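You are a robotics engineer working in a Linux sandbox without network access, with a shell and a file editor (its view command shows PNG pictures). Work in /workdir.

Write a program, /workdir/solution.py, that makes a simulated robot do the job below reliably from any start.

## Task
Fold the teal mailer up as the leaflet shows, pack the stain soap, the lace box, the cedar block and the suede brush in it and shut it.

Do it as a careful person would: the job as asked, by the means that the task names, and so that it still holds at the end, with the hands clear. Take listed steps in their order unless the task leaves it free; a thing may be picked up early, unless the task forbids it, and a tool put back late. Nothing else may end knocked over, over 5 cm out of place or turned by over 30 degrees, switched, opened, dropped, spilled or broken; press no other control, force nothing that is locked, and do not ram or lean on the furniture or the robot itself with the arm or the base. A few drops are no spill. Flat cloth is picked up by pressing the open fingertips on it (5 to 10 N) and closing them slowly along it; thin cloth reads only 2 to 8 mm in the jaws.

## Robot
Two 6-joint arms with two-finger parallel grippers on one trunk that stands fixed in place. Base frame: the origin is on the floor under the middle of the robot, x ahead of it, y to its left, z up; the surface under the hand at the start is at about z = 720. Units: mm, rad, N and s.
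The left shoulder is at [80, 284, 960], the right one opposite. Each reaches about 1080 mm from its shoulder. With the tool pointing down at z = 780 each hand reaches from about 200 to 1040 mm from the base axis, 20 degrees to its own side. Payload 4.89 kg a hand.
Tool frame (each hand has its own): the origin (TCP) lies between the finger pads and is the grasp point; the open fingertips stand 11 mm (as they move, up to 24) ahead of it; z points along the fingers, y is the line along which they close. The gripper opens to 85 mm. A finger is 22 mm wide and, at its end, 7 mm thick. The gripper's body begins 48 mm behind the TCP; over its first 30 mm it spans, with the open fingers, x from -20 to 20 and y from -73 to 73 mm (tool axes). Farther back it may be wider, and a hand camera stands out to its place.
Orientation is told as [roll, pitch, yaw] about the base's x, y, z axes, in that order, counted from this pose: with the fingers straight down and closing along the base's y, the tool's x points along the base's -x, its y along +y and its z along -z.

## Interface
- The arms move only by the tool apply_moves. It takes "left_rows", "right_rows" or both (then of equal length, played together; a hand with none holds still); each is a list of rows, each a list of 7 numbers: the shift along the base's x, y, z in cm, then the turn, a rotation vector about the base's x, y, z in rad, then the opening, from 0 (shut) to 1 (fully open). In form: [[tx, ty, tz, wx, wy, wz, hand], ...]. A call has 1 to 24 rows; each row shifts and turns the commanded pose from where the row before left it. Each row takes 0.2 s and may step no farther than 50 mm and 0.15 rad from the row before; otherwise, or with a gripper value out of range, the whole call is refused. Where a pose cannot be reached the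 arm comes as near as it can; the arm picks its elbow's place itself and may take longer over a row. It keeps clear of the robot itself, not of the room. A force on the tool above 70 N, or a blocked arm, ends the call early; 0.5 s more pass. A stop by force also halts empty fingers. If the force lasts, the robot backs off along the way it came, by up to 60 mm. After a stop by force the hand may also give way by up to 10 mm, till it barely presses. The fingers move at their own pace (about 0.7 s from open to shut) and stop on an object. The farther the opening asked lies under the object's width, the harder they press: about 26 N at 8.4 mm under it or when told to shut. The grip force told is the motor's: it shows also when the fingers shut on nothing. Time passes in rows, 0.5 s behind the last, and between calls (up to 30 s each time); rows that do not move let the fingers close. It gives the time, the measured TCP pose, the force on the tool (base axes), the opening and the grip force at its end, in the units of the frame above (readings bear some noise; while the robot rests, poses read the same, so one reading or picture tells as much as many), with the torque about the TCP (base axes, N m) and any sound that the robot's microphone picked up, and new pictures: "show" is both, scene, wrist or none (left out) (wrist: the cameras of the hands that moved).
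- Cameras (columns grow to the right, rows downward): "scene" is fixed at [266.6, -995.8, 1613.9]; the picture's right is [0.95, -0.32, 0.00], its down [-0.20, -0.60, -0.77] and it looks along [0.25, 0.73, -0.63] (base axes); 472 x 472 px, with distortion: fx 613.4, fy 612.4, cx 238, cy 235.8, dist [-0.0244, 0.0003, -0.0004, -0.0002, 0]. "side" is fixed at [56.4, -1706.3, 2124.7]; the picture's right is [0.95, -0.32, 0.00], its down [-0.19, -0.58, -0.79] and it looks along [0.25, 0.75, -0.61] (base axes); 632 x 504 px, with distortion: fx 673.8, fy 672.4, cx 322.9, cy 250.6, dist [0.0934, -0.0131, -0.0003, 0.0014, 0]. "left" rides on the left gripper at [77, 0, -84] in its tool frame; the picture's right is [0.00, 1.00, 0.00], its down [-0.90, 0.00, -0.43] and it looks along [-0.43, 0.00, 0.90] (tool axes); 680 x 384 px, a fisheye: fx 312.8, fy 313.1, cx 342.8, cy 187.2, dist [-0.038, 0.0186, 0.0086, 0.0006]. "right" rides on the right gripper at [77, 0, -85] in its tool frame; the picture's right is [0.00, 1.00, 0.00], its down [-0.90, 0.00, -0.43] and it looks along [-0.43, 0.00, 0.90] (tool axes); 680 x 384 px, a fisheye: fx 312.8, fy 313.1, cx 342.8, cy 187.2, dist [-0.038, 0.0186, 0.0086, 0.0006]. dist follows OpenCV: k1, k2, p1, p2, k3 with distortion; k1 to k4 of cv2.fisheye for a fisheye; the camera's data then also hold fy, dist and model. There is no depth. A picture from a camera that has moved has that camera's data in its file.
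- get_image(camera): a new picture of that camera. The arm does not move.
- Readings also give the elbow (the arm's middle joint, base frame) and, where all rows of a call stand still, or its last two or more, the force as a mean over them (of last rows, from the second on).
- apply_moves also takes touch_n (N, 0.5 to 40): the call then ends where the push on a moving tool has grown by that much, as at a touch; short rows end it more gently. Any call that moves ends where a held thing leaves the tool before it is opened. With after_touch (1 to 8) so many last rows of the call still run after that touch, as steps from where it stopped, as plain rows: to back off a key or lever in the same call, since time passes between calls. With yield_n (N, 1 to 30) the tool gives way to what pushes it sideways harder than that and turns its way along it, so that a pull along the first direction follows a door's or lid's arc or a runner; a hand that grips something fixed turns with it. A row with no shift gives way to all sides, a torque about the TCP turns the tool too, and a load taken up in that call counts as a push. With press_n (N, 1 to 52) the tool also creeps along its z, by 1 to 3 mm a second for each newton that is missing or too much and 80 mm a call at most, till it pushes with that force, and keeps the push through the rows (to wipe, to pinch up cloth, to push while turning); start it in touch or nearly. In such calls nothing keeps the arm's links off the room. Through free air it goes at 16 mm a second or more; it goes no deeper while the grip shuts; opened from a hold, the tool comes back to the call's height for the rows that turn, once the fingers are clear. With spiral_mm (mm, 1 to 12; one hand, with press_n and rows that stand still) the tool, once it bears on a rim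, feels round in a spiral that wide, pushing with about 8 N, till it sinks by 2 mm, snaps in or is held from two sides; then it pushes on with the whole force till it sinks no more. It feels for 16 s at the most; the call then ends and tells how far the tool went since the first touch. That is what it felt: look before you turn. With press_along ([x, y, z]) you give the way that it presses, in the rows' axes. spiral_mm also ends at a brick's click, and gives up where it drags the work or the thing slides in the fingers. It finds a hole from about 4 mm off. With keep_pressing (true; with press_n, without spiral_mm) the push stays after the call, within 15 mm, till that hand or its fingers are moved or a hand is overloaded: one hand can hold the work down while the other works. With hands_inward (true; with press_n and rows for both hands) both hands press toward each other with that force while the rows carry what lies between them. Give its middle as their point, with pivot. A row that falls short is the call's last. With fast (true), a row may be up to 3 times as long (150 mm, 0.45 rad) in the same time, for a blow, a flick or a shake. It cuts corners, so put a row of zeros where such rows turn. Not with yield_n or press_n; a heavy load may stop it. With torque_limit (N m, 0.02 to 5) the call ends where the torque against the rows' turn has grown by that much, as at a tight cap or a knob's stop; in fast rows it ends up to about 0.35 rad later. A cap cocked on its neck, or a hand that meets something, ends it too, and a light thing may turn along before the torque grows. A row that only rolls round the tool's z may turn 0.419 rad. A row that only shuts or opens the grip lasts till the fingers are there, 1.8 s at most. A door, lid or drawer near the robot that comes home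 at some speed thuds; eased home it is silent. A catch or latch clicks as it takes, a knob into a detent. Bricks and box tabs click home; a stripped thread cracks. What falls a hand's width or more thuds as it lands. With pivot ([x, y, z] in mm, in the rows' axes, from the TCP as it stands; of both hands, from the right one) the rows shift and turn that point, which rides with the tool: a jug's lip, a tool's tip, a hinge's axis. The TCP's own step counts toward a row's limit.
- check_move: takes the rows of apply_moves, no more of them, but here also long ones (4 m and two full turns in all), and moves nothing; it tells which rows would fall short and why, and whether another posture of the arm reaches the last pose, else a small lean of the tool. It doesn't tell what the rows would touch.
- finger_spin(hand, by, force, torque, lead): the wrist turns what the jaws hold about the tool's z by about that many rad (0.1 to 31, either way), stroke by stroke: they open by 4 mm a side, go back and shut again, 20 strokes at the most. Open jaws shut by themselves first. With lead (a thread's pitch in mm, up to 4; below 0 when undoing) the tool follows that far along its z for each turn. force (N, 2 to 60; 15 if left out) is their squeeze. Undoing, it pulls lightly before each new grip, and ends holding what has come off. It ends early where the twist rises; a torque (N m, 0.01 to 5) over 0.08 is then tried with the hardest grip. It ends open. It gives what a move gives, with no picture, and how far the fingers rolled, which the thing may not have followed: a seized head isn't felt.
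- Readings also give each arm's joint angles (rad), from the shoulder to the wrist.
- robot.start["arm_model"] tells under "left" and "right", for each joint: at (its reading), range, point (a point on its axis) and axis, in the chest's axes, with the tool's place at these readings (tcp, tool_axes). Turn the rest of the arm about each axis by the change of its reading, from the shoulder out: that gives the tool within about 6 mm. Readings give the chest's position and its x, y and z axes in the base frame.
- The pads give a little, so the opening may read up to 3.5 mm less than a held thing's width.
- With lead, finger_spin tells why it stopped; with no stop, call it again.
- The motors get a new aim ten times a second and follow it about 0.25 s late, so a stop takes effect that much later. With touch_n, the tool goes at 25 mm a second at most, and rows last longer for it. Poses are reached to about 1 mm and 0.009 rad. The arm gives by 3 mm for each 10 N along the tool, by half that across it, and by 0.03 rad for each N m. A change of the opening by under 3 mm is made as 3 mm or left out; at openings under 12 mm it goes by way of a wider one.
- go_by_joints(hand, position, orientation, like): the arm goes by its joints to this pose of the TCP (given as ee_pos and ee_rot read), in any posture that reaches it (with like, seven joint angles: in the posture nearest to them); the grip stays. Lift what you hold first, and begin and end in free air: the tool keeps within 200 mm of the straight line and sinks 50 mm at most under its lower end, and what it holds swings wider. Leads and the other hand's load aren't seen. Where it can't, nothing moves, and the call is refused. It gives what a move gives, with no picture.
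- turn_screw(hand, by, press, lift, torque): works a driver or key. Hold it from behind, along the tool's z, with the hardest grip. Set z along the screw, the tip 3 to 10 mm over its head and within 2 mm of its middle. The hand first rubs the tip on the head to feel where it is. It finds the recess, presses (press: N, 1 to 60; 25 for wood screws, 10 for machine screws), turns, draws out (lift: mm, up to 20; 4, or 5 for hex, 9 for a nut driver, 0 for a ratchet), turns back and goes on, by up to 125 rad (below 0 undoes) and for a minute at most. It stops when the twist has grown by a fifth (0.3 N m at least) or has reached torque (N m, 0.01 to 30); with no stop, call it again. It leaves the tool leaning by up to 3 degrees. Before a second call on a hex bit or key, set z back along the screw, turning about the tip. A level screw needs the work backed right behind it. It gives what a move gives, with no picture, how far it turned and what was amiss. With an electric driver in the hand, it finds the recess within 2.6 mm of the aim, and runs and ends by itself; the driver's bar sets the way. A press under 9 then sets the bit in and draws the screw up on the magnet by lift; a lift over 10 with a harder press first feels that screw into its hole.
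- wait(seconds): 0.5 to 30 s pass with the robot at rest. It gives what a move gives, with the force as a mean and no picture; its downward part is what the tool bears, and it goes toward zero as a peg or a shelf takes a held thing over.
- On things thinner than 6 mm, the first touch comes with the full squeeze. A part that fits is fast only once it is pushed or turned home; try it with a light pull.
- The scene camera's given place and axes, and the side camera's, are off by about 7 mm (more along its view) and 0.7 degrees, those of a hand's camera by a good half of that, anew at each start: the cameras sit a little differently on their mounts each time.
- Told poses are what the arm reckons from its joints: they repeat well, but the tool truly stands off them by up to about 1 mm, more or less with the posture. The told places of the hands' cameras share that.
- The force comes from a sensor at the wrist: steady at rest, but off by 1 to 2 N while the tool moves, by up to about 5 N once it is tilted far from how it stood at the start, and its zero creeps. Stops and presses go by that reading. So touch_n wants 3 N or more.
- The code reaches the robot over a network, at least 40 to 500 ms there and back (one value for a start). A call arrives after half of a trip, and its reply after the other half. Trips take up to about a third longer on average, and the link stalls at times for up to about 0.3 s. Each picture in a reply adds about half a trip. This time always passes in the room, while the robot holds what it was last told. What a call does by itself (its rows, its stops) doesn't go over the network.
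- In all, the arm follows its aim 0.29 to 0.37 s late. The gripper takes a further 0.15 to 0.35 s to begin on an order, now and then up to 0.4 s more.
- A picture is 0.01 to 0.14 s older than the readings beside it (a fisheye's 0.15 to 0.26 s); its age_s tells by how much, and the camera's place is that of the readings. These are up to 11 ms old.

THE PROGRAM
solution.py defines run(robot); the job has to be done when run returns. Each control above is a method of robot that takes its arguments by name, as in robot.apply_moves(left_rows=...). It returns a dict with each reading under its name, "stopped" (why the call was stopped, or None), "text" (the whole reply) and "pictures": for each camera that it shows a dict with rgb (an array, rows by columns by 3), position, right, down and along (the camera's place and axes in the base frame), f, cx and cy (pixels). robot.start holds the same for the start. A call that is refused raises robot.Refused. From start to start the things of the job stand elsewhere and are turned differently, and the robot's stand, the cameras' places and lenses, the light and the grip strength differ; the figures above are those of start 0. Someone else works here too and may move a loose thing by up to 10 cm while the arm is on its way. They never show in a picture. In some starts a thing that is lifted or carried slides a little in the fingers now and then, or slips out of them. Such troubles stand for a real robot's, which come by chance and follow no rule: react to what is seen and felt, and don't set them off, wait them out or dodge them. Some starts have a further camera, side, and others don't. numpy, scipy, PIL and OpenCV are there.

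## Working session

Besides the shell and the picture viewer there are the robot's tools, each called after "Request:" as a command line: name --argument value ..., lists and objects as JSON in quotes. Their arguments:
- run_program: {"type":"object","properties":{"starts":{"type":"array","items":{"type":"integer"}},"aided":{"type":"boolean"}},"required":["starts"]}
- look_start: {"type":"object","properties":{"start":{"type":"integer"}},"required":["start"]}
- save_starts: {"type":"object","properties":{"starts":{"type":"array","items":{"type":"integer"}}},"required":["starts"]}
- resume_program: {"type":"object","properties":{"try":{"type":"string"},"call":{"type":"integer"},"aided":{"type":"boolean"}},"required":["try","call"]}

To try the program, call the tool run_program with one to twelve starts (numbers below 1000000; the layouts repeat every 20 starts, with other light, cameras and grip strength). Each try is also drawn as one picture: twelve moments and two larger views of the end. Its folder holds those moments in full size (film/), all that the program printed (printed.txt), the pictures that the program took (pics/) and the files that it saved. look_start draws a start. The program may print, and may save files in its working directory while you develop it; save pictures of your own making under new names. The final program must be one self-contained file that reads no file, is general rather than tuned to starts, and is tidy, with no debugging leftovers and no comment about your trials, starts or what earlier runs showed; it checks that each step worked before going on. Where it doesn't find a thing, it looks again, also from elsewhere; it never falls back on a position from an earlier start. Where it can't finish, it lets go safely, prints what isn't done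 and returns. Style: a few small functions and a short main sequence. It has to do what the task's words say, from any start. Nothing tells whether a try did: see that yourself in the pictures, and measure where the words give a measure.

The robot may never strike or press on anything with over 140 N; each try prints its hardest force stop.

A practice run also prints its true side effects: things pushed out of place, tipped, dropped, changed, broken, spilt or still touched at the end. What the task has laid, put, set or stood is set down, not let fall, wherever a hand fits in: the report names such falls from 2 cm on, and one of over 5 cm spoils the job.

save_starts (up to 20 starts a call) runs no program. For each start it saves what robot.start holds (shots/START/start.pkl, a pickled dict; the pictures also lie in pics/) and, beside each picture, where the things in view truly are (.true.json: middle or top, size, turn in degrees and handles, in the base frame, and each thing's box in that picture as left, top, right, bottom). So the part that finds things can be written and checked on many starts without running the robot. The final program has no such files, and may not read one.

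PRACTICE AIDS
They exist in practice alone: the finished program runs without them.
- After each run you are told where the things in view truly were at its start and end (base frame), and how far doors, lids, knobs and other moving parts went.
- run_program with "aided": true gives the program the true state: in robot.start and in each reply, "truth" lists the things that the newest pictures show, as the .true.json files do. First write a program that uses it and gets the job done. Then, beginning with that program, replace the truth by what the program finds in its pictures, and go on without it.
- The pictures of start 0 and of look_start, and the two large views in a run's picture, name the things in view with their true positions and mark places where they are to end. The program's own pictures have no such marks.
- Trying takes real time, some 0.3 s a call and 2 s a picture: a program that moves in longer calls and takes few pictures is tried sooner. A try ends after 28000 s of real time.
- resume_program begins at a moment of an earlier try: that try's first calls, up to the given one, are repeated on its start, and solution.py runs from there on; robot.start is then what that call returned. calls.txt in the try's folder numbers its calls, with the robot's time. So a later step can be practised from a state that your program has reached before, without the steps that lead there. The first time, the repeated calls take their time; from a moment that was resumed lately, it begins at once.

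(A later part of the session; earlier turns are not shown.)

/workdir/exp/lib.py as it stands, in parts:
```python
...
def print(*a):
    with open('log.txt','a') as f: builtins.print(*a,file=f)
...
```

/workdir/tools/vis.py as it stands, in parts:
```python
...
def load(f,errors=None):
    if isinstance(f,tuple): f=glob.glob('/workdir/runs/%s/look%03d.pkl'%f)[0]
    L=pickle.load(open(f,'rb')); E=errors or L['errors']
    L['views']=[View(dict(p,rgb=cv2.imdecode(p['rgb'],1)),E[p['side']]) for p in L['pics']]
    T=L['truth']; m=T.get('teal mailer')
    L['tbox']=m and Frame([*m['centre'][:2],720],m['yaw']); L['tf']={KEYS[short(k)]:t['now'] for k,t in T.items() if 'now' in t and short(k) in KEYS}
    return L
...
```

```bash
cd /workdir && cat src/lid.py src/dev.py exp/f1.py
```

```text
LID_HINGE = np.array([0, 62.5, 59.7])
LEFT_ARM_FOOT = np.array([60, 420, TABLE])


def lid_axes(angle):
    """Along the lid and towards its inside, with the lid tipped so far forward from upright."""
    return polar(Z, -V, angle), polar(Z, -V, angle + 90)


def tilt_at(place):
    """How far the left hand has to lean along a good for its wrist to keep 305 mm from the arm's foot."""
    u, v, _ = -place.local(LEFT_ARM_FOOT)
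    return np.sign(u) * np.clip((np.sqrt(max(0, 305 ** 2 - v ** 2)) - abs(u)) / 4, 0, 30)


class Job(Tray):
    """The steps that ready the lid, fill the tray and shut it."""

    flush, tilt = False, 0

    def lid_angle(self):
        return self.folds["back"] + self.folds["lid"] - 90

    def hold_wall(self, side, *other_way):
        """Presses on a side wall's top, outside the lid's path, while the other hand gets ready."""
        grip = self.box.pose([side * 103, -28, 60], 36, side * 90, side * 20 * U)
        self.hands.move({side: [above(grip, 60), above(grip, 6)], -side: other_way})
        self.pin(side, grip, 35)

    def wing(self, side):
        hands, box, out = self.hands, self.box, side * U
        along, inside = lid_axes(self.lid_angle())
        hinge = LID_HINGE + 87 * out + 30 * along

        def finger(angle, radius=31):
            face = polar(out, inside, angle - 90)
            clear = 7 * abs(face @ U) + 7 * abs(face @ V) + 1
            return box.pose(hinge + radius * polar(out, inside, angle) + clear * face, 0, side * 90,
                            55 * out + 12 * max(0, face @ inside) * inside)

        self.hold_wall(-side, above(finger(40, 100), 40))
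        way = [finger(a) for a in np.linspace(-30, 174, 15)]
        hands.go(side, finger(-20, 80), *way)
        dbg(self, 'wing')
        hands.wait(3)
        hands.go(side, *way[-2:6:-2], finger(60, 60), finger(50, 100))

    def tuck_flap(self):
        """Pinches the tuck flap and turns it over while leaning the lid back."""
        hands, box, lid, tuck = self.hands, self.box, self.lid_angle(), self.folds["tuck"]

        def pinch(lid, tuck, gap=0, radius=16):
            along = lid_axes(lid + tuck)[0]
            tip = LID_HINGE + 119.6 * lid_axes(lid)[0] + radius * along
            position, axes, _ = box.pose(tip, gap, -90, -(lid + tuck) * V)
            swing = turn(box.axes @ np.cross(U, along), 25)
            return box.world(tip) + swing @ (position - box.world(tip)), swing @ axes, gap

        self.hold_wall(RIGHT, above(hands.aim[LEFT], 50), pinch(lid - 3, tuck, OPEN, 90))
        hands.go(LEFT, pinch(lid - 3, tuck, OPEN), pinch(lid - 3, tuck), *[pinch(lid, tuck)] * 2)
        dbg(self, 'tuck pinched')
        hands.go(LEFT, *[pinch(*key) for key in between((lid, tuck), (-20, 75), (-42, 115))], step=15)
        hands.wait(5)
        hands.go(LEFT, *[pinch(*key) for key in between((-42, 115), (-22, 68))], *[pinch(-22, 68, 30)] * 2,
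                 pinch(-22, 68, 30, 80), step=15)
        self.folds["lid"] = -18

    def over(self, place, height, gap):
        return place.pose(height * Z, gap, -90, self.tilt * U)

    def hover(self, good):
        """Brings the open left hand over a good, following it if it has moved."""
        place = self.goods[good]
        for height in 150, 70, 45, 45, 45:
            self.tilt = tilt_at(place)
            self.hands.go(LEFT, self.over(place, height - 17, GOODS[good][0] + 22))
            seen = find_good(self.pictures(LEFT), good, place.origin, 125)
            told_good(self, good, seen, height)
            if not seen:
                raise Failed(f"the {good} is not where it was")
            moved, place = np.linalg.norm(seen.origin - place.origin), seen
            self.goods[good] = place
            if height < 50 and moved < 5:
                return place
        raise Failed(f"the {good} does not lie still")

    def pick(self, good):
        """Feels for the surface beside a good, grips the good by its long sides and lifts it."""
        hands, (width, clearance, _) = self.hands, GOODS[good]
        place = self.hover(good)
        hands.go(LEFT, self.over(place, 8, width + 22))
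        hands.go(LEFT, self.over(place, -30, width + 22), step=2, touch_n=4)
        surface = hands.aim[LEFT][0][2] - self.over(place, 0, width + 22)[0][2]
        dbg(self, 'surface %.1f tilt %.0f' % (surface + place.origin[2], self.tilt))
        if place.origin[2] + surface > BOARD + 6 + abs(self.tilt) / 5:
            raise Failed(f"there is no room for the fingers beside the {good}")
        grip = self.over(place, surface + clearance, width)[:2]
        hands.go(LEFT, (*grip, width + 22), *[(*grip, width - 7)] * 4)
        hands.go(LEFT, hands.shifted(LEFT, 25 * Z))
        dbg(self, 'lifted')
        if not self.holds(good):
            raise Failed(f"the {good} stayed behind")

    def holds(self, good):
        return self.hands.pose(LEFT)[2] > GOODS[good][0] - 5

    def set_down(self, good, pose, depth):
        """Lowers the held good from a pose until it bears, and opens."""
        hands = self.hands
        hands.go(LEFT, pose)
        touched = hands.go(LEFT, above(pose, -depth), step=1, touch_n=3)
        dbg(self, 'down %d' % touched)
        hands.go(LEFT, *[hands.shifted(LEFT, Z, GOODS[good][0] + 6)] * 4)

    def park(self, good, height):
        """Lays the held good on the table beside the mailer, carrying it at this height."""
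        hands, gap = self.hands, GOODS[good][0] - 7
        place = self.goods[good] = Frame(self.box.world([-205, -40, 17]), 0)
        hands.go(LEFT, hands.shifted(LEFT, (TABLE + height - hands.aim[LEFT][0][2]) * Z))
        hands.go(LEFT, (np.array([*place.origin[:2], TABLE + height]), *self.over(place, 0, gap)[1:]), step=30)
        self.set_down(good, self.over(place, 0, gap), 25)
        self.withdraw()

    def follow(self):
        """Lets the idle right hand's camera tell whether the mailer has been moved."""
        views = self.pictures(RIGHT)
        box, _, fit = locate(views, self.box, self.folds, self.loose)
        dbg(self, 'follow n=%d %s' % (fit, self.box.local(box.origin)[:2]))
        if fit > WELL_SEEN and np.linalg.norm(box.origin - self.box.origin) > 12:
            self.box = box

    def deliver(self, good):
        """Carries the held good over the left wall and sets it down in its place."""
        hands, (width, clearance, (u, v)) = self.hands, GOODS[good]
        lean, grip = -20 if v > 0 else 12, width - 7

        def upright(*tip, gap=grip):
            return self.box.pose(tip, gap, -90)

        def tilted(z, gap=grip):
            up = polar(Z, V, lean)
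            base = np.array([u - slid, v + (v > 0) * (4 - z / 4), 3 + z + width / 2 * abs(up[1])])
            return *self.box.pose(base + clearance * up, width, -90, lean * V)[:2], gap

        def carry(*poses):
            hands.go(LEFT, *poses, step=30)
            if not self.holds(good):
                self.goods[good] = Frame([*hands.last_stop[LEFT][0][:2], TABLE + 17], self.box.yaw)
                raise Failed(f"the {good} slipped out of the fingers")

        carry(upright(-175, -40, 42))
        top = Frame(self.box.world([-175, -40, 59 - clearance]), self.box.yaw)
        slid = np.clip(slid_by(*self.pictures(LEFT), good, top), -20, 20)
        dbg(self, 'slid %.1f' % slid)
        self.follow()
        carry(upright(-175, -40, 42), upright(-160, -40, 85), upright(u - slid, -30, 85), tilted(45))
        self.set_down(good, tilted(14), 17)
        self.goods[good] = Frame(self.box.world([u, v, 20]), self.box.yaw)
        hands.go(LEFT, tilted(45, width + 6), upright(u, -30, 85, gap=width + 6))

    def bearing(self, good):
        """Where a good lies from the middle of the mailer, and how it is turned against it."""
        place = self.goods[good]
        return self.box.local(place.origin)[:2], (place.yaw - self.box.yaw + 90) % 180 - 90

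    def inside(self, good):
        return all(abs(self.bearing(good)[0]) < [92, 62])

    def in_place(self, good):
        """Whether a good leaves room for the flaps and for the other goods."""
        (middle, twist), (width, _, slot) = self.bearing(good), GOODS[good]
        return all(abs(middle - slot) + abs(turn(Z, twist)[:2, :2]) @ [37, width / 2] < [44, 29])

    def shove(self, good):
        """Draws a good that lies astray in the mailer to its place, with the fingertips on its top."""
        hands, ((u, v), twist) = self.hands, self.bearing(good)
        twist = np.clip(twist / 2, -20, 20)

        def finger(u, v, z, yaw):
            return self.box.pose([u, v, z], 0, yaw - 90, np.interp(v, (-30, 27), (10, -20)) * V - 6 * U)

        self.hold_wall(RIGHT, finger(-20, -30, 140, 0), finger(u, -30, 85, twist), finger(u, v - 5 * (v > 0), 50, twist))
        if hands.go(LEFT, finger(u, v, 12, twist), step=2, touch_n=4):
            shift = finger(*GOODS[good][2], 0, -twist)[0] - finger(u, v, 0, twist)[0]
            dbg(self, 'on top')
            hands.go(LEFT, hands.aim[LEFT], hands.aim[LEFT], (hands.aim[LEFT][0] + shift, *finger(*GOODS[good][2], 0, -twist)[1:]),
                     step=5, press_n=8)
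            dbg(self, 'shoved')
            hands.settle(LEFT)
        hands.go(LEFT, hands.shifted(LEFT, 25 * Z), finger(-20, -30, 100, 0))
        self.withdraw()

    def seek(self, good):
        """Looks for a good in the mailer and, unless it is known to be there, where it was last and all over the table."""
        last = np.array([*self.goods[good].origin[:2], TABLE + 20])
        searches = [(self.box.pose([u, -40, 140], OPEN, -90, -10 * V), self.box.world(20 * Z), 100) for u in (-10, 40)]
        if any(abs(self.bearing(good)[0]) > 55):
            searches += [(Frame(spot, -90).pose(height * Z, OPEN), last, half) for spot, height, half in (
                (last - 30 * U, 250, 160), ([430, 230, TABLE], 380, 400), ([540, 330, TABLE], 380, 400))]
        for pose, *area in searches:
            with suppress(Failed):
                self.hands.go(LEFT, pose)
            seen = find_good(self.pictures(LEFT), good, *area)
            told_good(self, good, seen, 0)
            if seen:
                self.goods[good] = seen
                return

    def pack(self, good):
        hands = self.hands
        for _ in range(6):
            ready = self.box.pose([-200, -60, 170], OPEN, -90)
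            try:
                if self.inside(good):
                    self.shove(good)
                else:
                    self.stand_aside(RIGHT, self.box.origin[1])
                    hands.go(LEFT, ready)
                    self.pick(good)
                    if self.tilt:
                        self.park(good, 64)
                        self.pick(good)
                    self.deliver(good)
            except Failed as trouble:
                print(f"pack: {trouble}")
                dbg(self, 'FAILED ' + str(trouble)[:70])
                if self.holds(good) and hands.aim[LEFT][2] < GOODS[good][0]:
                    self.park(good, 110)
                self.withdraw()
                hands.go(LEFT, ready)
            self.seek(good)
            if self.in_place(good):
                return
        if not self.inside(good):
            raise Failed(f"the {good} cannot be packed")

    def shut_lid(self):
        """Guides the lid down with one finger on its top and one on the tuck flap, then presses it home."""
        hands, box, start = self.hands, self.box, self.lid_angle()

        def behind(lid, lean):
            edge = LID_HINGE + 119.6 * lid_axes(lid)[0] - 15 * U
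            return box.pose(edge + 2 * V - 24 * lid_axes(max(lid, -lean))[0], OPEN, -90, lean * V, V)

        def corner(lid, tuck, front):
            along, inside = lid_axes(lid)
            down, within = lid_axes(lid + tuck)
            edge = LID_HINGE + 119.6 * along - 15 * U
            rear, fore = edge - 35 * along - 1.5 * inside, edge + front * down - 1.5 * within
            across = rear - fore
            return box.pose((rear + fore) / 2, np.linalg.norm(across), -90, -np.degrees(np.arctan2(across[2], across[1])) * V)

        def top(z):
            return box.pose([-15, -35, z], 50, -90, pad=V)

        self.hold_wall(RIGHT, above(hands.aim[LEFT], 50), above(behind(start, 5), 130))
        hands.go(LEFT, above(behind(start - 10, 5), 70), behind(start - 10, 5),
                 *[behind(a, np.interp(a, (-20, 10, 38), (5, 12, 22))) for a in np.linspace(start, 38, 9)],
                 corner(48, 40, 40), step=20)
        dbg(self, 'lid 48')
        keys = (49, 60, 39), (50, 80, 38), (52, 100, 34), *[(a, 118, 28) for a in (55, 60, 65, 70)], (75, 110, 22)
        hands.go(LEFT, *[corner(*key) for key in keys], top(88), top(88), top(66), step=5)
        hands.push(LEFT, hands.force(LEFT), (-Z, 15))
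        dbg(self, 'home')
        self.flush = hands.pose(LEFT)[0][2] < top(58)[0][2]
        self.folds["tuck"] = 90
        hands.go(LEFT, top(160))


def run(robot):
    job = Job(robot)
    try:
        leaflet, goods = job.survey()
        job.fold(job.front_wall, {"front": 80})
        job.slide_to(np.clip(leaflet - 345, 295, 540), min(goods - 300, -80))
        job.fold(job.lift_lid, {"back": 50, "tuck": 23})
        job.fold(job.back_wall, {"back": 80})
        job.slide_to(np.clip(leaflet - 230, 470, 540), min(goods - 370, -80))
        for side in RIGHT, LEFT:
            job.fold(job.ears, {(side, "front ear"): 89, (side, "back ear"): 89}, side)
        for side in LEFT, RIGHT:
            job.fold(job.side_wall, {(side, "outer"): 90, (side, "inner"): 88}, side)
        for side in RIGHT, LEFT:
            job.fold(job.wing, {(side, "wing"): 94}, side)
        job.fold(job.tuck_flap, {"tuck": 66})
        for good in GOODS:
            job.pack(good)
        job.look()
        job.fold(job.shut_lid, {"lid": 90})
        if not job.flush:
            raise Failed("something keeps the lid from going home")
        print("The mailer is folded, packed and shut.")
    except (Failed, robot.Refused) as trouble:
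        print(f"Not finished: {trouble}.")
        with suppress(Failed, robot.Refused):
            job.withdraw()


import builtins, json as _json
np.set_printoptions(precision=1, suppress=True, linewidth=200)
TRUTH = {}; ARC = []; LOCAL = False; VIEWS = {}; DBG = {}; ONLY = (); LOOKS = []; PICS = []
def log(*a):
    if LOCAL: builtins.print(*a)
    else:
        with open('log.txt', 'a') as f: builtins.print(*a, file=f)
def short(k):
    k = k.replace('teal mailer ', '')
    return ''.join(w[0] for w in k.split()).upper() if k != 'lid' else 'LID'
KEYS = {'FW': 'front', 'BW': 'back', 'LID': 'lid', 'TF': 'tuck'}
for _s, _c in ((-1, 'L'), (1, 'R')):
    KEYS.update({_c + a: (_s, b) for a, b in (('FE', 'front ear'), ('BE', 'back ear'), ('LW', 'wing'), ('OW', 'outer'), ('WT', 'top'), ('IW', 'inner'))})
FRESH = {}
def _view(self, side):
    r = self.hands.robot.get_image(camera=NAME[side]); T = {t['name']: t for t in r.get('truth') or []}
    FRESH.update(T); TRUTH.update(T); v = View(r['pictures'][NAME[side]], self.errors[side]); v.side = side
    return v
Bench.view = _view
def dbg(job, tag, cams=()):
    h = job.hands; T = {t['name']: t for t in h.reply.get('truth') or []} if LOCAL else {}
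    if not LOCAL:
        for c in cams or DBG.get(tag.split()[0], ()):
            T.update({t['name']: t for t in h.robot.get_image(camera=c).get('truth') or []})
    TRUTH.update(T); b = job.box; s = '  %-10s t=%.0f' % (tag, h.reply['time'])
    for side in NAME:
        p, R, g = h.pose(side); s += ' |%s %s F%s g%.0f' % (NAME[side][0], b.local(p + R[:, 2] * finger_reach(g)).round().astype(int), (h.force(side) @ b.axes).round().astype(int), g)
    if 'teal mailer' in T:
        m = T['teal mailer']; s += ' |box %s %.1f' % (b.local(m['centre'])[:2], (m['yaw'] - b.yaw + 180) % 360 - 180)
    s += ' ' + ' '.join('%s=%.0f' % (short(k), t['now']) for k, t in sorted(T.items()) if 'now' in t and abs(t['now']) > 1 and short(k) in ONLY)
    if 'click' in h.reply['text']: s += ' CLICK'
    log(s, *ARC); ARC.clear()
    if LOCAL:
        h.robot.tag = tag
        for v in VIEWS.get(tag, ()): h.robot.snap(tag, *v)
def keep(job, tag, views, **more):
    if LOCAL: return
    import pickle
    pics = [dict(v.camera, rgb=cv2.imencode('.png', v.camera['rgb'])[1], side=v.side) for v in views]
    n = len(LOOKS); LOOKS.append(tag)
    pickle.dump(dict(tag=tag, pics=pics, errors=job.errors, truth=dict(FRESH), box=(job.box.origin, job.box.yaw), folds=job.folds, t=job.hands.reply['time'], **more), open('look%03d.pkl' % n, 'wb'))
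PRIOR = {}
_locate = locate
def locate(views, box, folds, loose=(), unsure=()):
    PRIOR.update(prior=(box.origin, box.yaw, dict(folds), unsure), loose=set(loose)); return _locate(views, box, folds, loose, unsure)
def told(job, tag, views, fit):
    b = job.box; h = job.hands; s = '%s#%d t=%.0f n=%d at %s %.0f' % (tag, len(LOOKS), h.reply['time'], fit, b.origin[:2].round().astype(int), b.yaw)
    if 'teal mailer' in FRESH:
        m = FRESH['teal mailer']; s += ' err %s %.1f' % (b.local(m['centre'])[:2], (m['yaw'] - b.yaw + 180) % 360 - 180)
    if tag == 'look':
        s += ' moved %s' % (b.local(PRIOR['prior'][0])[:2] * -1).round().astype(int)
        true = {KEYS[short(k)]: t['now'] for k, t in FRESH.items() if 'now' in t and short(k) in KEYS}
        for c, k in KEYS.items():
            if k in PRIOR['prior'][3] or k in true and abs(true[k] - job.folds[k]) > 5: s += ' %s=%.0f/%s' % (c, job.folds[k], '%.0f' % true[k] if k in true else '?')
    if tag == 'survey': s += ' ' + ' '.join('%s%s' % (g[:2], f and g in FRESH and (f.origin - FRESH[g]['centre'])[:2].round().astype(int)) for g, f in job.goods.items())
    if tag == 'gauged': s += ' cams %s %s foot %.0f/%s' % (job.errors[-1], job.errors[1], leaflet_foot(views, b), TRUTH['leaflet']['centre'][0] - 96 if 'leaflet' in TRUTH else '?')
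    drift = max(np.linalg.norm(h.pose(k)[0] - h.aim[k][0]) for k in NAME)
    if drift > 2: s += ' DRIFT %.1f' % drift
    log(s); keep(job, tag, views, **PRIOR); FRESH.clear()
LAST = []
_find = find_good
def find_good(views, good, centre, half):
    LAST[:] = views, centre, half; return _find(views, good, centre, half)
def told_good(job, good, seen, height):
    s = '  %s#%d h=%d ' % (good[:5], len(LOOKS), height)
    if seen:
        s += 'sc %.0f at %s %.0f' % (SEEN[good], job.box.local(seen.origin)[:2].round().astype(int), (seen.yaw - job.box.yaw + 90) % 180 - 90)
        if good in FRESH: s += ' err %s %.0f z%.0f' % ((seen.origin - FRESH[good]['centre'])[:2], (seen.yaw - FRESH[good]['yaw'] + 90) % 180 - 90, FRESH[good]['centre'][2])
    else: s += 'NOT SEEN %s' % FRESH.get(good, {}).get('centre')
    log(s); keep(job, 'good', LAST[0], good=good, centre=LAST[1], half=LAST[2]); FRESH.clear()
def note(r):
    if r['stopped'] and 'as was asked' not in r['stopped']: log('   STOP t=%.0f' % r['time'], r['stopped'][:90])
    for l in r['text'].split('\n'):
        if l and 'joints allow' not in l and 'stops so far' not in l and not re.match(r'(time|left_|right_|chest|stopped|truth|pictures?)', l): log('   NOTE t=%.0f' % r['time'], l[:200])
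ONLY=('LIW','LOW','LWT','RIW','ROW','RWT')
DBG={'raised':('right','left')}
```

```bash
cd /workdir && ls runs/047_start3 runs/047_start3/film; cat runs/047_start3/printed.txt | tail -5; G='pushed|peeled|FAILED|home|lid 48' ./lg 047
```

```text
runs/047_start3:
calls.txt
film
film.png
log.txt
look000.pkl
look001.pkl
look002.pkl
look003.pkl
look004.pkl
look005.pkl
look006.pkl
look007.pkl
look008.pkl
look009.pkl
look010.pkl
look011.pkl
look012.pkl
look013.pkl
look014.pkl
look015.pkl
look016.pkl
look017.pkl
look018.pkl
look019.pkl
look020.pkl
look021.pkl
look022.pkl
look023.pkl
look024.pkl
look025.pkl
look026.pkl
look027.pkl
look028.pkl
look029.pkl
look030.pkl
look031.pkl
pics
printed.txt
solution.py

runs/047_start3/film:
00_0s.png
01_28s.png
02_75s.png
03_103s.png
04_130s.png
05_192s.png
06_246s.png
07_345s.png
08_429s.png
09_537s.png
10_737s.png
11_782s.png
The mailer is folded, packed and shut.
== 047_start12
 pushed low -0.5 t=42 |l [-21 -125 1] F[-2 -21 4] g0 |r [-9 42 7] F[8 2 41] g20 
 peeled t=54 |l [-20 -136 39] F[0 0 1] g0 |r [-9 35 7] F[8 4 42] g20 17:16/7 36:25/7 55:26/6
 pushed low -0.4 t=122 |l [-40 165 7] F[-3 -11 45] g22 |r [1 303 1] F[2 21 2] g0 
 peeled t=134 |l [-40 165 7] F[-3 -10 44] g21 |r [0 307 35] F[0 0 0] g0 17:22/6 36:20/6 55:22/6
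 pushed low -0.6 t=305 |l [-226 0 0] F[-11 0 4] g0 |r [30 -2 7] F[3 -4 38] g21 
 peeled t=316 |l [-237 0 43] F[0 0 1] g0 |r [30 -2 7] F[3 -4 37] g21 20:12/1 41:14/3 62:12/1
 pushed low -0.6 t=380 |l [-30 -2 7] F[-2 -7 38] g21 |r [223 0 0] F[13 -1 2] g0 
 peeled t=391 |l [-30 -2 7] F[-3 -7 38] g20 |r [237 -1 44] F[0 1 0] g0 20:14/2 41:14/3 62:14/2
 lid 48 t=714 |l [-15 -33 131] F[0 0 3] g72 |r [103 -27 57] F[2 -4 35] g38 
 home t=729 |l [-15 -56 55] F[-3 4 16] g52 |r [103 -27 57] F[2 -4 35] g38 
The mailer is folded, packed and shut.
== 047_start13
 pushed low -0.7 t=39 |l [-21 -127 0] F[-3 -20 4] g0 |r [-10 41 6] F[5 -3 43] g21 
 FAILED the panel slipped off the fingers t=46 |l [-21 -112 29] F[0 0 0] g0 |r [-9 38 6] F[7 0 42] g22 17:17/6 36:-0/0
 pushed low -0.8 t=73 |l [-21 -125 0] F[-2 -21 3] g0 |r [-9 41 6] F[7 0 41] g22 
 peeled t=84 |l [-21 -137 39] F[0 0 0] g0 |r [-9 36 6] F[8 0 41] g22 22:17/5 38:23/7 55:9/5
 pushed low -1.0 t=152 |l [-40 165 7] F[-1 -10 43] g22 |r [1 303 0] F[0 22 2] g0 
 peeled t=164 |l [-39 165 7] F[0 -10 42] g22 |r [0 308 35] F[-1 -1 0] g0 17:22/7 36:21/6 55:20/5
 pushed low -1.1 t=338 |l [-225 0 0] F[-10 -2 2] g0 |r [30 -2 7] F[-1 -5 35] g21 
 peeled t=349 |l [-237 0 43] F[0 0 0] g0 |r [30 -2 7] F[0 -5 35] g21 20:11/2 41:12/4 62:12/3
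 pushed low -1.2 t=424 |l [-30 -3 7] F[-2 -7 35] g22 |r [226 0 -1] F[12 1 1] g0 
 peeled t=436 |l [-30 -3 7] F[-2 -6 36] g22 |r [238 -1 44] F[-1 0 0] g0 20:13/2 41:15/2 62:12/2
 lid 48 t=749 |l [-16 -33 131] F[-1 1 3] g72 |r [103 -28 58] F[0 -5 36] g38 
 home t=765 |l [-15 -57 54] F[-1 5 16] g52 |r [102 -27 57] F[0 -4 36] g38 
The mailer is folded, packed and shut.
== 047_start17
 pushed low -0.9 t=37 |l [-21 -127 0] F[-2 -20 2] g0 |r [-11 41 7] F[3 -1 46] g21 
 peeled t=49 |l [-21 -135 39] F[-1 1 -1] g0 |r [-10 37 7] F[5 1 46] g22 17:14/7 36:22/8 55:25/6
 pushed low -0.6 t=116 |l [-40 165 7] F[-5 -8 42] g22 |r [1 304 0] F[1 21 4] g0 
 peeled t=128 |l [-40 164 7] F[-5 -8 42] g22 |r [-1 308 35] F[0 0 0] g0 17:23/7 36:23/7 55:22/7
 pushed low -0.9 t=307 |l [-223 0 0] F[-11 1 1] g0 |r [30 -2 7] F[0 -4 39] g21 
 peeled t=319 |l [-237 1 43] F[0 1 0] g0 |r [30 -2 7] F[0 -5 39] g22 20:13/2 41:14/3 62:14/2
 pushed low -1.0 t=399 |l [-30 -2 7] F[-6 -6 37] g21 |r [227 -1 0] F[12 -2 2] g0 
 peeled t=411 |l [-30 -2 7] F[-6 -6 37] g21 |r [238 0 43] F[0 0 0] g0 20:12/2 41:13/2 62:11/2
 lid 48 t=720 |l [-16 -34 131] F[0 1 3] g72 |r [103 -27 58] F[-2 -4 34] g38 
 home t=737 |l [-15 -57 55] F[-1 5 15] g53 |r [103 -26 58] F[0 -3 36] g38 
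The mailer is folded, packed and shut.
== 047_start3
 pushed low -1.3 t=38 |l [-21 -128 0] F[-2 -19 2] g0 |r [-10 40 6] F[3 -1 43] g21 
 peeled t=50 |l [-21 -136 39] F[0 1 0] g0 |r [-10 38 6] F[5 1 43] g22 17:17/6 36:25/8 55:28/7
 pushed low -0.8 t=120 |l [-39 167 6] F[-2 -7 46] g22 |r [1 302 0] F[2 19 2] g0 
 peeled t=132 |l [-39 167 6] F[-2 -6 45] g22 |r [0 308 35] F[0 0 0] g0 17:20/7 36:21/7 55:22/6
 pushed low -1.4 t=318 |l [-223 -1 -1] F[-12 1 3] g0 |r [30 -2 7] F[0 -7 37] g22 
 peeled t=329 |l [-237 -1 43] F[0 0 0] g0 |r [30 -2 7] F[2 -5 40] g21 20:14/3 41:16/4 62:15/4
 pushed low -1.0 t=404 |l [-31 -2 6] F[-5 -4 37] g21 |r [226 0 0] F[11 0 2] g0 
 peeled t=416 |l [-31 -2 6] F[-5 -4 37] g21 |r [238 -1 44] F[-1 1 0] g0 20:11/2 41:13/3 62:11/3
 lid 48 t=760 |l [-16 -34 131] F[-1 1 2] g72 |r [103 -28 59] F[-1 -7 35] g38 
 home t=774 |l [-16 -57 58] F[-3 5 15] g52 |r [103 -27 59] F[0 -6 35] g37 
The mailer is folded, packed and shut.
== 047_start5
 pushed low -3.0 t=36 |l [-21 -137 -3] F[2 -21 4] g0 |r [-10 38 7] F[2 -8 46] g21 
 FAILED the panel slipped off the fingers t=40 |l [-21 -121 12] F[0 0 -1] g0 |r [-10 44 7] F[2 -9 47] g21 17:0/1
 pushed low 0.8 t=67 |l [-22 -129 1] F[-1 -20 7] g0 |r [-10 40 7] F[4 -2 44] g21 
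 FAILED the panel slipped off the fingers t=73 |l [-21 -113 30] F[-1 0 0] g0 |r [-10 39 7] F[3 -2 43] g21 17:14/7 36:0/1
 pushed low -0.4 t=104 |l [-22 -127 1] F[-1 -20 4] g0 |r [-9 41 7] F[4 0 43] g20 
 peeled t=115 |l [-21 -136 39] F[0 0 0] g0 |r [-8 38 6] F[5 0 43] g20 17:15/5 36:21/6 55:6/5
 pushed low -0.4 t=184 |l [-39 165 7] F[-2 -10 42] g21 |r [0 302 1] F[2 21 1] g0 
 peeled t=196 |l [-39 166 7] F[-2 -10 41] g21 |r [0 306 36] F[0 0 -1] g0 17:21/6 36:20/6 55:21/5
 pushed low -0.7 t=394 |l [-224 0 0] F[-12 1 4] g0 |r [30 -3 7] F[-1 -7 37] g21 
 peeled t=407 |l [-238 0 43] F[0 0 0] g0 |r [30 -3 7] F[0 -7 37] g21 20:14/3 41:15/4 62:14/3
 pushed low -0.9 t=492 |l [-30 -2 7] F[-5 -9 36] g21 |r [225 -1 0] F[10 1 1] g0 
 peeled t=504 |l [-30 -2 7] F[-5 -8 36] g21 |r [238 -1 44] F[-1 1 -1] g0 20:11/2 41:14/3 62:13/2
 lid 48 t=864 |l [-15 -33 131] F[0 0 2] g72 |r [103 -27 58] F[0 -6 34] g38 
 home t=880 |l [-15 -57 55] F[-5 5 16] g52 |r [103 -26 58] F[0 -4 34] g37 
The mailer is folded, packed and shut.
== 047_start8
 pushed low -0.7 t=44 |l [-22 -124 0] F[-3 -19 5] g0 |r [-9 41 7] F[4 1 41] g21 
 peeled t=56 |l [-20 -136 39] F[0 0 0] g0 |r [-9 36 7] F[3 3 41] g22 17:17/7 36:22/8 55:26/7
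 pushed low -0.5 t=126 |l [-40 167 6] F[1 -6 44] g22 |r [1 301 0] F[2 20 2] g0 
 peeled t=139 |l [-40 169 6] F[0 -5 43] g21 |r [1 308 36] F[1 0 0] g0 17:21/6 36:19/6 55:20/6
 pushed low -1.2 t=337 |l [-223 -1 0] F[-12 -2 3] g0 |r [30 -3 7] F[0 -6 39] g22 
 peeled t=350 |l [-238 -1 43] F[0 0 0] g0 |r [30 -2 7] F[0 -6 39] g22 20:13/2 41:16/3 62:14/3
 pushed low -0.7 t=420 |l [-30 -1 6] F[-3 -4 37] g22 |r [226 0 0] F[13 -1 2] g0 
 peeled t=432 |l [-30 -1 6] F[-3 -4 37] g22 |r [237 1 43] F[0 0 0] g0 20:11/2 41:14/3 62:11/2
 lid 48 t=786 |l [-15 -33 132] F[0 1 4] g72 |r [103 -27 59] F[0 -4 35] g38 
 home t=807 |l [-15 -56 54] F[0 5 16] g53 |r [103 -26 58] F[0 -3 36] g38 
The mailer is folded, packed and shut.
```

View /workdir/runs/047_start3/film.png

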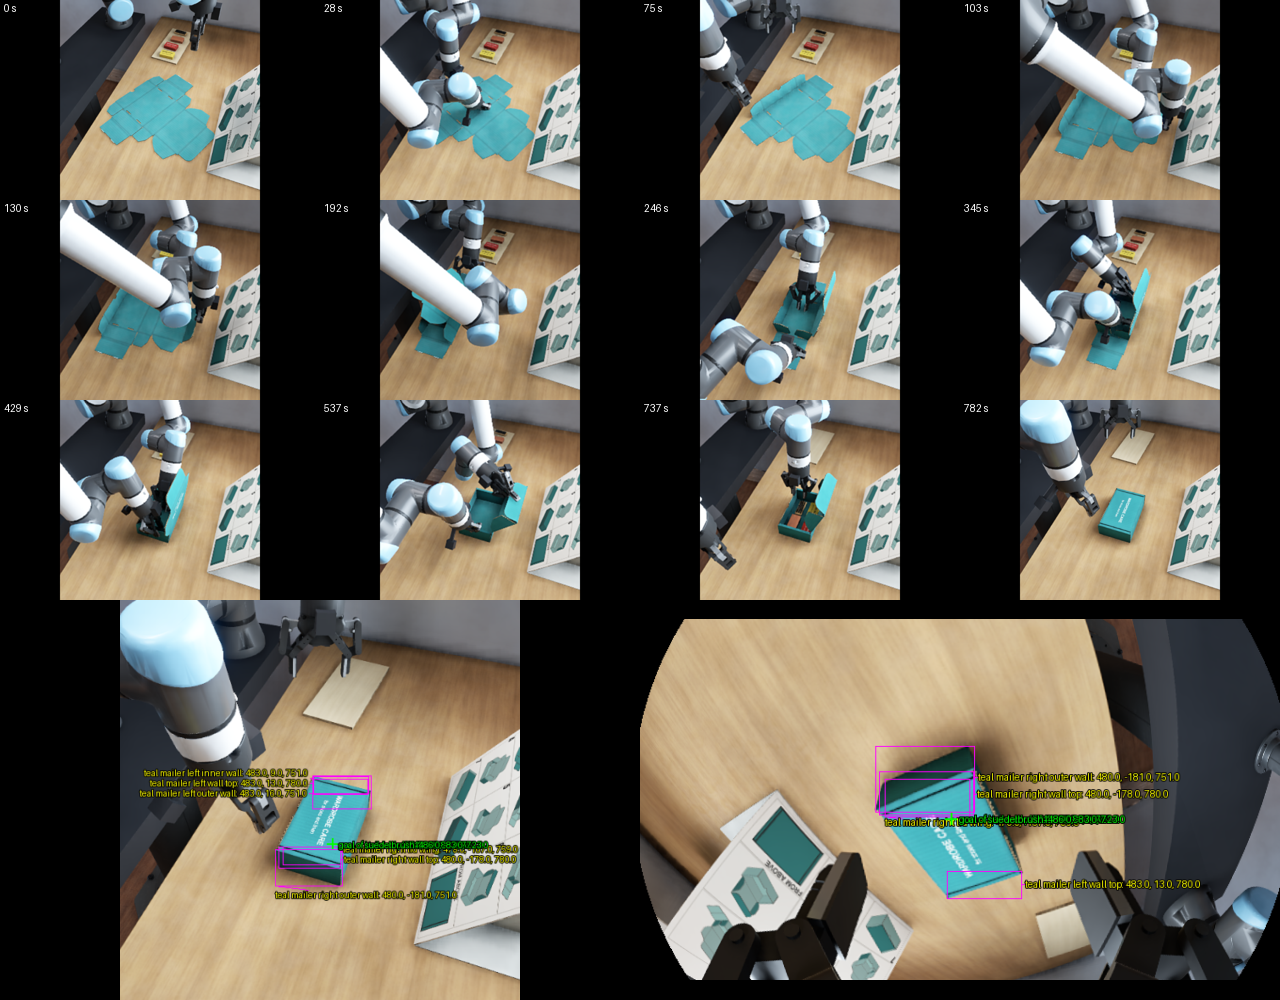

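```bash
cd /workdir && ls runs/047_start3/pics | tail -12; python3 - <<'E'
import pickle
for n in (29,30,31):
    d=pickle.load(open('runs/047_start3/look%03d.pkl'%n,'rb'))
    print(n,d['tag'],d['box'])
    for k,t in d['truth'].items(): print('  ',k,{a:b for a,b in t.items() if a in('centre','yaw','now','size','top')})
E
```

```text
430_right.json
430_right.png
439_left.json
439_left.png
442_left.json
442_left.png
443_right.json
443_right.png
464_left.json
464_left.png
465_right.json
465_right.png
29 good (array([481.63751924, -81.6774103 , 720.        ]), np.float64(-91.38864618692723))
   teal mailer {'centre': [481.0, -82.0, 721.0], 'size': [196.0, 123.0, 3.0], 'yaw': -91.0}
   stain soap {'centre': [515.0, -41.0, 732.0], 'size': [72.0, 42.0, 18.0], 'yaw': -91.0}
   teal mailer inside {'top': [485.0, -83.0, 723.0], 'size': [152.0, 96.0], 'yaw': -91.0}
   lace box {'centre': [515.0, -122.0, 731.0], 'size': [70.0, 40.0, 17.0], 'yaw': -91.0}
   cedar block {'centre': [456.0, -122.0, 731.0], 'size': [70.0, 40.0, 17.0], 'yaw': -92.0}
   suede brush {'centre': [459.0, -40.0, 731.0], 'size': [75.0, 30.0, 17.0], 'yaw': -91.0}
   teal mailer left front ear {'centre': [449.0, 13.0, 749.0], 'now': 89.5}
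   teal mailer left wall top {'centre': [483.0, 13.0, 780.0], 'now': 90.4}
   teal mailer left outer wall {'centre': [483.0, 16.0, 751.0], 'now': 89.5}
   teal mailer left inner wall {'centre': [483.0, 9.0, 751.0], 'now': 88.9}
   teal mailer left back ear {'centre': [517.0, 12.0, 750.0], 'now': 89.5}
   teal mailer left lid wing {'centre': [545.0, 1.0, 844.0], 'now': 97.2}
   teal mailer front wall {'centre': [419.0, -81.0, 750.0], 'now': 89.5}
   teal mailer back wall {'centre': [543.0, -84.0, 751.0], 'now': 89.2}
   teal mailer lid {'centre': [563.0, -84.0, 836.0], 'now': -17.8}
   teal mailer tuck flap {'centre': [563.0, -84.0, 910.0], 'now': 66.0}
   teal mailer right lid wing {'centre': [541.0, -168.0, 844.0], 'now': 96.2}
   teal mailer right wall top {'centre': [479.0, -178.0, 780.0], 'now': 79.9}
30 look (array([481.74527227, -81.33121941, 720.        ]), np.float64(-91.36171898010893))
   teal mailer {'centre': [481.0, -82.0, 721.0], 'size': [196.0, 123.0, 3.0], 'yaw': -91.0}
   stain soap {'centre': [515.0, -41.0, 732.0], 'size': [72.0, 42.0, 18.0], 'yaw': -91.0}
   teal mailer inside {'top': [485.0, -83.0, 723.0], 'size': [152.0, 96.0], 'yaw': -91.0}
   lace box {'centre': [515.0, -122.0, 731.0], 'size': [70.0, 40.0, 17.0], 'yaw': -91.0}
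   cedar block {'centre': [456.0, -122.0, 731.0], 'size': [70.0, 40.0, 17.0], 'yaw': -92.0}
   suede brush {'centre': [459.0, -40.0, 731.0], 'size': [75.0, 30.0, 17.0], 'yaw': -91.0}
   teal mailer right lid wing {'centre': [541.0, -168.0, 844.0], 'now': 96.2}
   teal mailer left lid wing {'centre': [545.0, 1.0, 844.0], 'now': 97.2}
   teal mailer right wall top {'centre': [479.0, -178.0, 780.0], 'now': 79.9}
   teal mailer left wall top {'centre': [483.0, 13.0, 780.0], 'now': 90.4}
   teal mailer tuck flap {'centre': [563.0, -84.0, 910.0], 'now': 66.0}
   teal mailer right front ear {'centre': [445.0, -177.0, 749.0], 'now': 89.5}
   teal mailer left front ear {'centre': [449.0, 13.0, 749.0], 'now': 89.5}
   teal mailer right outer wall {'centre': [479.0, -181.0, 751.0], 'now': 89.6}
   teal mailer right inner wall {'centre': [479.0, -174.0, 752.0], 'now': 99.3}
   teal mailer left outer wall {'centre': [483.0, 16.0, 751.0], 'now': 89.5}
31 look (array([482.10622331, -81.71918127, 720.        ]), np.float64(-91.33000869041062))
   teal mailer {'centre': [482.0, -82.0, 721.0], 'size': [196.0, 123.0, 3.0], 'yaw': -91.0}
   stain soap {'centre': [515.0, -41.0, 732.0], 'size': [72.0, 42.0, 18.0], 'yaw': -91.0}
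   teal mailer inside {'top': [486.0, -83.0, 723.0], 'size': [152.0, 96.0], 'yaw': -91.0}
   lace box {'centre': [515.0, -122.0, 731.0], 'size': [70.0, 40.0, 17.0], 'yaw': -91.0}
   cedar block {'centre': [456.0, -122.0, 731.0], 'size': [70.0, 40.0, 17.0], 'yaw': -91.0}
   suede brush {'centre': [460.0, -42.0, 731.0], 'size': [75.0, 30.0, 17.0], 'yaw': -92.0}
   teal mailer right wall top {'centre': [480.0, -178.0, 780.0], 'now': 79.9}
   teal mailer left wall top {'centre': [483.0, 13.0, 780.0], 'now': 90.4}
   teal mailer left front ear {'centre': [449.0, 13.0, 750.0], 'now': 89.5}
   teal mailer right front ear {'centre': [445.0, -177.0, 750.0], 'now': 89.5}
   teal mailer right lid wing {'centre': [479.0, -167.0, 759.0], 'now': 96.1}
   teal mailer left lid wing {'centre': [482.0, 2.0, 759.0], 'now': 97.2}
   teal mailer right outer wall {'centre': [480.0, -181.0, 751.0], 'now': 89.6}
   teal mailer left outer wall {'centre': [483.0, 16.0, 751.0], 'now': 89.5}
   teal mailer right inner wall {'centre': [480.0, -174.0, 752.0], 'now': 99.3}
   teal mailer left inner wall {'centre': [483.0, 9.0, 751.0], 'now': 88.9}
```

```bash
cd /workdir && cat > tools/end.py <<'E'
import pickle,glob,sys,numpy as np
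for D in sorted(glob.glob('runs/'+sys.argv[1])):
    T={}
    fs=sorted(glob.glob(D+'/look*.pkl'))
    for f in fs:
        d=pickle.load(open(f,'rb')); T.update(d['truth'])
    if 'teal mailer' not in T: continue
    m=T['teal mailer']; a=np.radians(m['yaw']); A=np.array([[np.cos(a),-np.sin(a)],[np.sin(a),np.cos(a)]])
    g=lambda k:'%.0f'%T['teal mailer '+k]['now'] if 'teal mailer '+k in T else '?'
    print(D[5:],'wing',g('left lid wing'),g('right lid wing'),'z',T.get('teal mailer left lid wing',{}).get('centre',[0]*3)[2],'top',g('left wall top'),g('right wall top'),'in',g('left inner wall'),g('right inner wall'),
      *['%s%s'%(k[:2],((np.array(T[k]['centre'][:2])-m['centre'][:2])@A).round().astype(int)) for k in ('stain soap','lace box','cedar block','suede brush') if k in T])
E
python3 tools/end.py '04[0-7]_*'
```

```text
040_start11 wing ? 0 z 0 top 0 -0 in 0 -0 st[-402   -7] la[-381  -78] ce[-376 -152] su[-356 -224]
040_start16 wing 0 ? z 721.0 top 0 -0 in 0 -0 st[-327   66] la[-301  136] ce[-262  199] su[-236  269]
040_start2 wing 0 0 z 721.0 top -0 -0 in -0 0 st[-347 -118] la[-365 -191] ce[-397 -258] su[-416 -330]
040_start36 wing 0 ? z 721.0 top 0 -0 in -0 0 st[-330   67] la[-304  137] ce[-265  200] su[-239  270]
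040_start6 wing 0 0 z 721.0 top 0 -0 in 0 -0 st[-345    1] la[-412  -33] ce[-484  -51] su[-551  -84]
040_start7 wing 0 0 z 721.0 top 0 -0 in 0 -0 st[-346  268] la[-364  196] ce[-397  129] su[-415   57]
041_start16 wing 0 ? z 721.0 top 0 0 in 0 0 st[-325   83] la[-298  152] ce[-258  215] su[-230  285]
041_start2 wing 0 0 z 721.0 top 0 0 in 0 0 st[-346 -113] la[-364 -185] ce[-396 -253] su[-415 -324]
042_start0 wing 1 1 z 841.0 top 84 80 in 96 77 st[-364  -85] la[-378  -11] ce[-374   63] su[-387  137]
043_start18 wing 93 97 z 756.0 top 81 80 in 98 99 st[38 26] la[-42  28] ce[ 44 -27] su[-34 -29]
044_start16 wing 94 97 z 756.0 top 86 80 in 93 100 st[-44  30] la[43 32] ce[ 40 -26] su[-37 -26]
044_start2 wing 96 97 z 844.0 top 85 82 in 94 97 st[-42  26] la[42 32] ce[ 50 -27] su[-542 -202]
044_start6 wing 96 96 z 756.0 top 85 80 in 94 99 st[-42  30] la[42 32] ce[ 45 -26] su[-35 -25]
044_start7 wing 94 95 z 756.0 top 84 82 in 95 97 st[-43  29] la[40 30] ce[ 43 -27] su[-37 -25]
045_start10 wing 95 96 z 756.0 top 93 92 in 86 87 st[-44  30] la[42 32] ce[ 42 -27] su[-38 -25]
045_start11 wing 95 96 z 760.0 top 92 83 in 87 96 st[-42  31] la[41 31] ce[ 44 -28] su[-49 -21]
045_start2 wing 95 96 z 756.0 top 83 93 in 96 87 st[-41  28] la[41 28] ce[ 40 -29] su[-37 -27]
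045_start9 wing 93 97 z 760.0 top 80 80 in 99 99 st[-43  30] la[39 31] ce[ 42 -27] su[-50 -21]
046_start10 wing ? 0 z 0 top 0 0 in 0 0 st[-292 -144] la[-336 -205] ce[-392 -254] su[-436 -314]
046_start11 wing ? 0 z 0 top 0 0 in 0 0 st[-401   10] la[-382  -62] ce[-378 -136] su[-359 -208]
046_start16 wing 0 ? z 721.0 top 0 0 in 0 0 st[-325   83] la[-298  152] ce[-258  215] su[-230  285]
046_start2 wing 0 0 z 721.0 top 0 0 in 0 0 st[-346 -113] la[-364 -185] ce[-396 -253] su[-415 -324]
046_start7 wing 0 0 z 721.0 top 0 0 in 0 0 st[-344  276] la[-362  204] ce[-394  137] su[-412   65]
047_start12 wing 96 95 z 756.0 top 85 81 in 94 98 st[-41  28] la[41 34] ce[ 42 -27] su[-40 -27]
047_start13 wing 95 95 z 756.0 top 84 79 in 96 100 st[-40  31] la[41 29] ce[ 42 -29] su[-39 -25]
047_start17 wing 93 95 z 756.0 top 90 79 in 89 100 st[-43  30] la[40 31] ce[ 41 -29] su[-39 -26]
047_start3 wing 97 96 z 759.0 top 90 80 in 89 99 st[-42  32] la[39 34] ce[ 40 -25] su[-40 -23]
047_start5 wing 95 97 z 756.0 top 91 83 in 88 96 st[-45  33] la[39 33] ce[ 40 -25] su[-42 -24]
047_start8 wing 94 97 z 756.0 top 82 80 in 98 99 st[-43  32] la[38 26] ce[ 39 -29] su[-41 -25]
```

```bash
cd /workdir; G='seat|NOTE' W=110 ./lg 047 | sed 's/The mailer.*//' | head -70
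```

```text
== 047_start12
 NOTE t=350 heard: click, click
 seat t=350 |l [-97 32 16] F[-6 -2 47] g10 |r [30 -1 7] F[1 -1 39] g21 CLICK
 NOTE t=427 heard: click, click
 seat t=427 |l [-30 -1 7] F[0 -1 37] g20 |r [97 32 17] F[6 6 51] g9 CLICK

== 047_start13
 seat t=384 |l [-96 32 18] F[-8 -1 58] g10 |r [29 0 6] F[-2 -2 36] g21 
 NOTE t=396 heard: click, click
 seat t=396 |l [-96 32 16] F[-6 -5 43] g10 |r [29 -1 6] F[-3 -2 35] g21 CLICK
 NOTE t=470 heard: click, click
 seat t=470 |l [-30 -1 7] F[-2 -2 35] g21 |r [97 33 17] F[5 -1 53] g10 CLICK

== 047_start17
 seat t=361 |l [-97 32 17] F[-9 -1 59] g10 |r [29 0 7] F[-2 -1 41] g21 
 NOTE t=366 heard: click, click
 seat t=371 |l [-97 32 15] F[-8 -1 34] g10 |r [29 0 7] F[-2 -2 42] g21 
 NOTE t=438 heard: click, click
 seat t=438 |l [-29 -1 6] F[0 -1 34] g21 |r [98 33 17] F[10 1 46] g10 CLICK

== 047_start3
 seat t=365 |l [-95 32 16] F[-7 -2 58] g10 |r [29 -1 7] F[-3 -2 38] g21 
 NOTE t=370 heard: click, click
 seat t=375 |l [-95 32 14] F[-3 0 36] g10 |r [29 -1 7] F[-3 -2 39] g21 
 NOTE t=451 heard: click, click
 seat t=451 |l [-30 0 6] F[-4 -2 40] g21 |r [97 33 17] F[6 3 48] g10 CLICK

== 047_start5
 seat t=449 |l [-95 32 17] F[-3 1 59] g10 |r [30 -1 7] F[-1 -3 38] g20 
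 NOTE t=454 heard: click, click
 seat t=460 |l [-95 31 15] F[-2 2 36] g10 |r [30 -1 7] F[-1 -3 38] g20 
 NOTE t=538 heard: click, click
 seat t=538 |l [-29 -1 7] F[-5 -4 37] g21 |r [97 31 17] F[6 -4 43] g10 CLICK

== 047_start8
 NOTE t=385 heard: click, click
 seat t=385 |l [-95 32 16] F[-1 0 31] g10 |r [30 0 7] F[0 -3 39] g21 CLICK
 NOTE t=463 heard: click, click
 seat t=463 |l [-29 1 6] F[-1 0 38] g22 |r [98 33 17] F[9 -1 34] g10 CLICK
```

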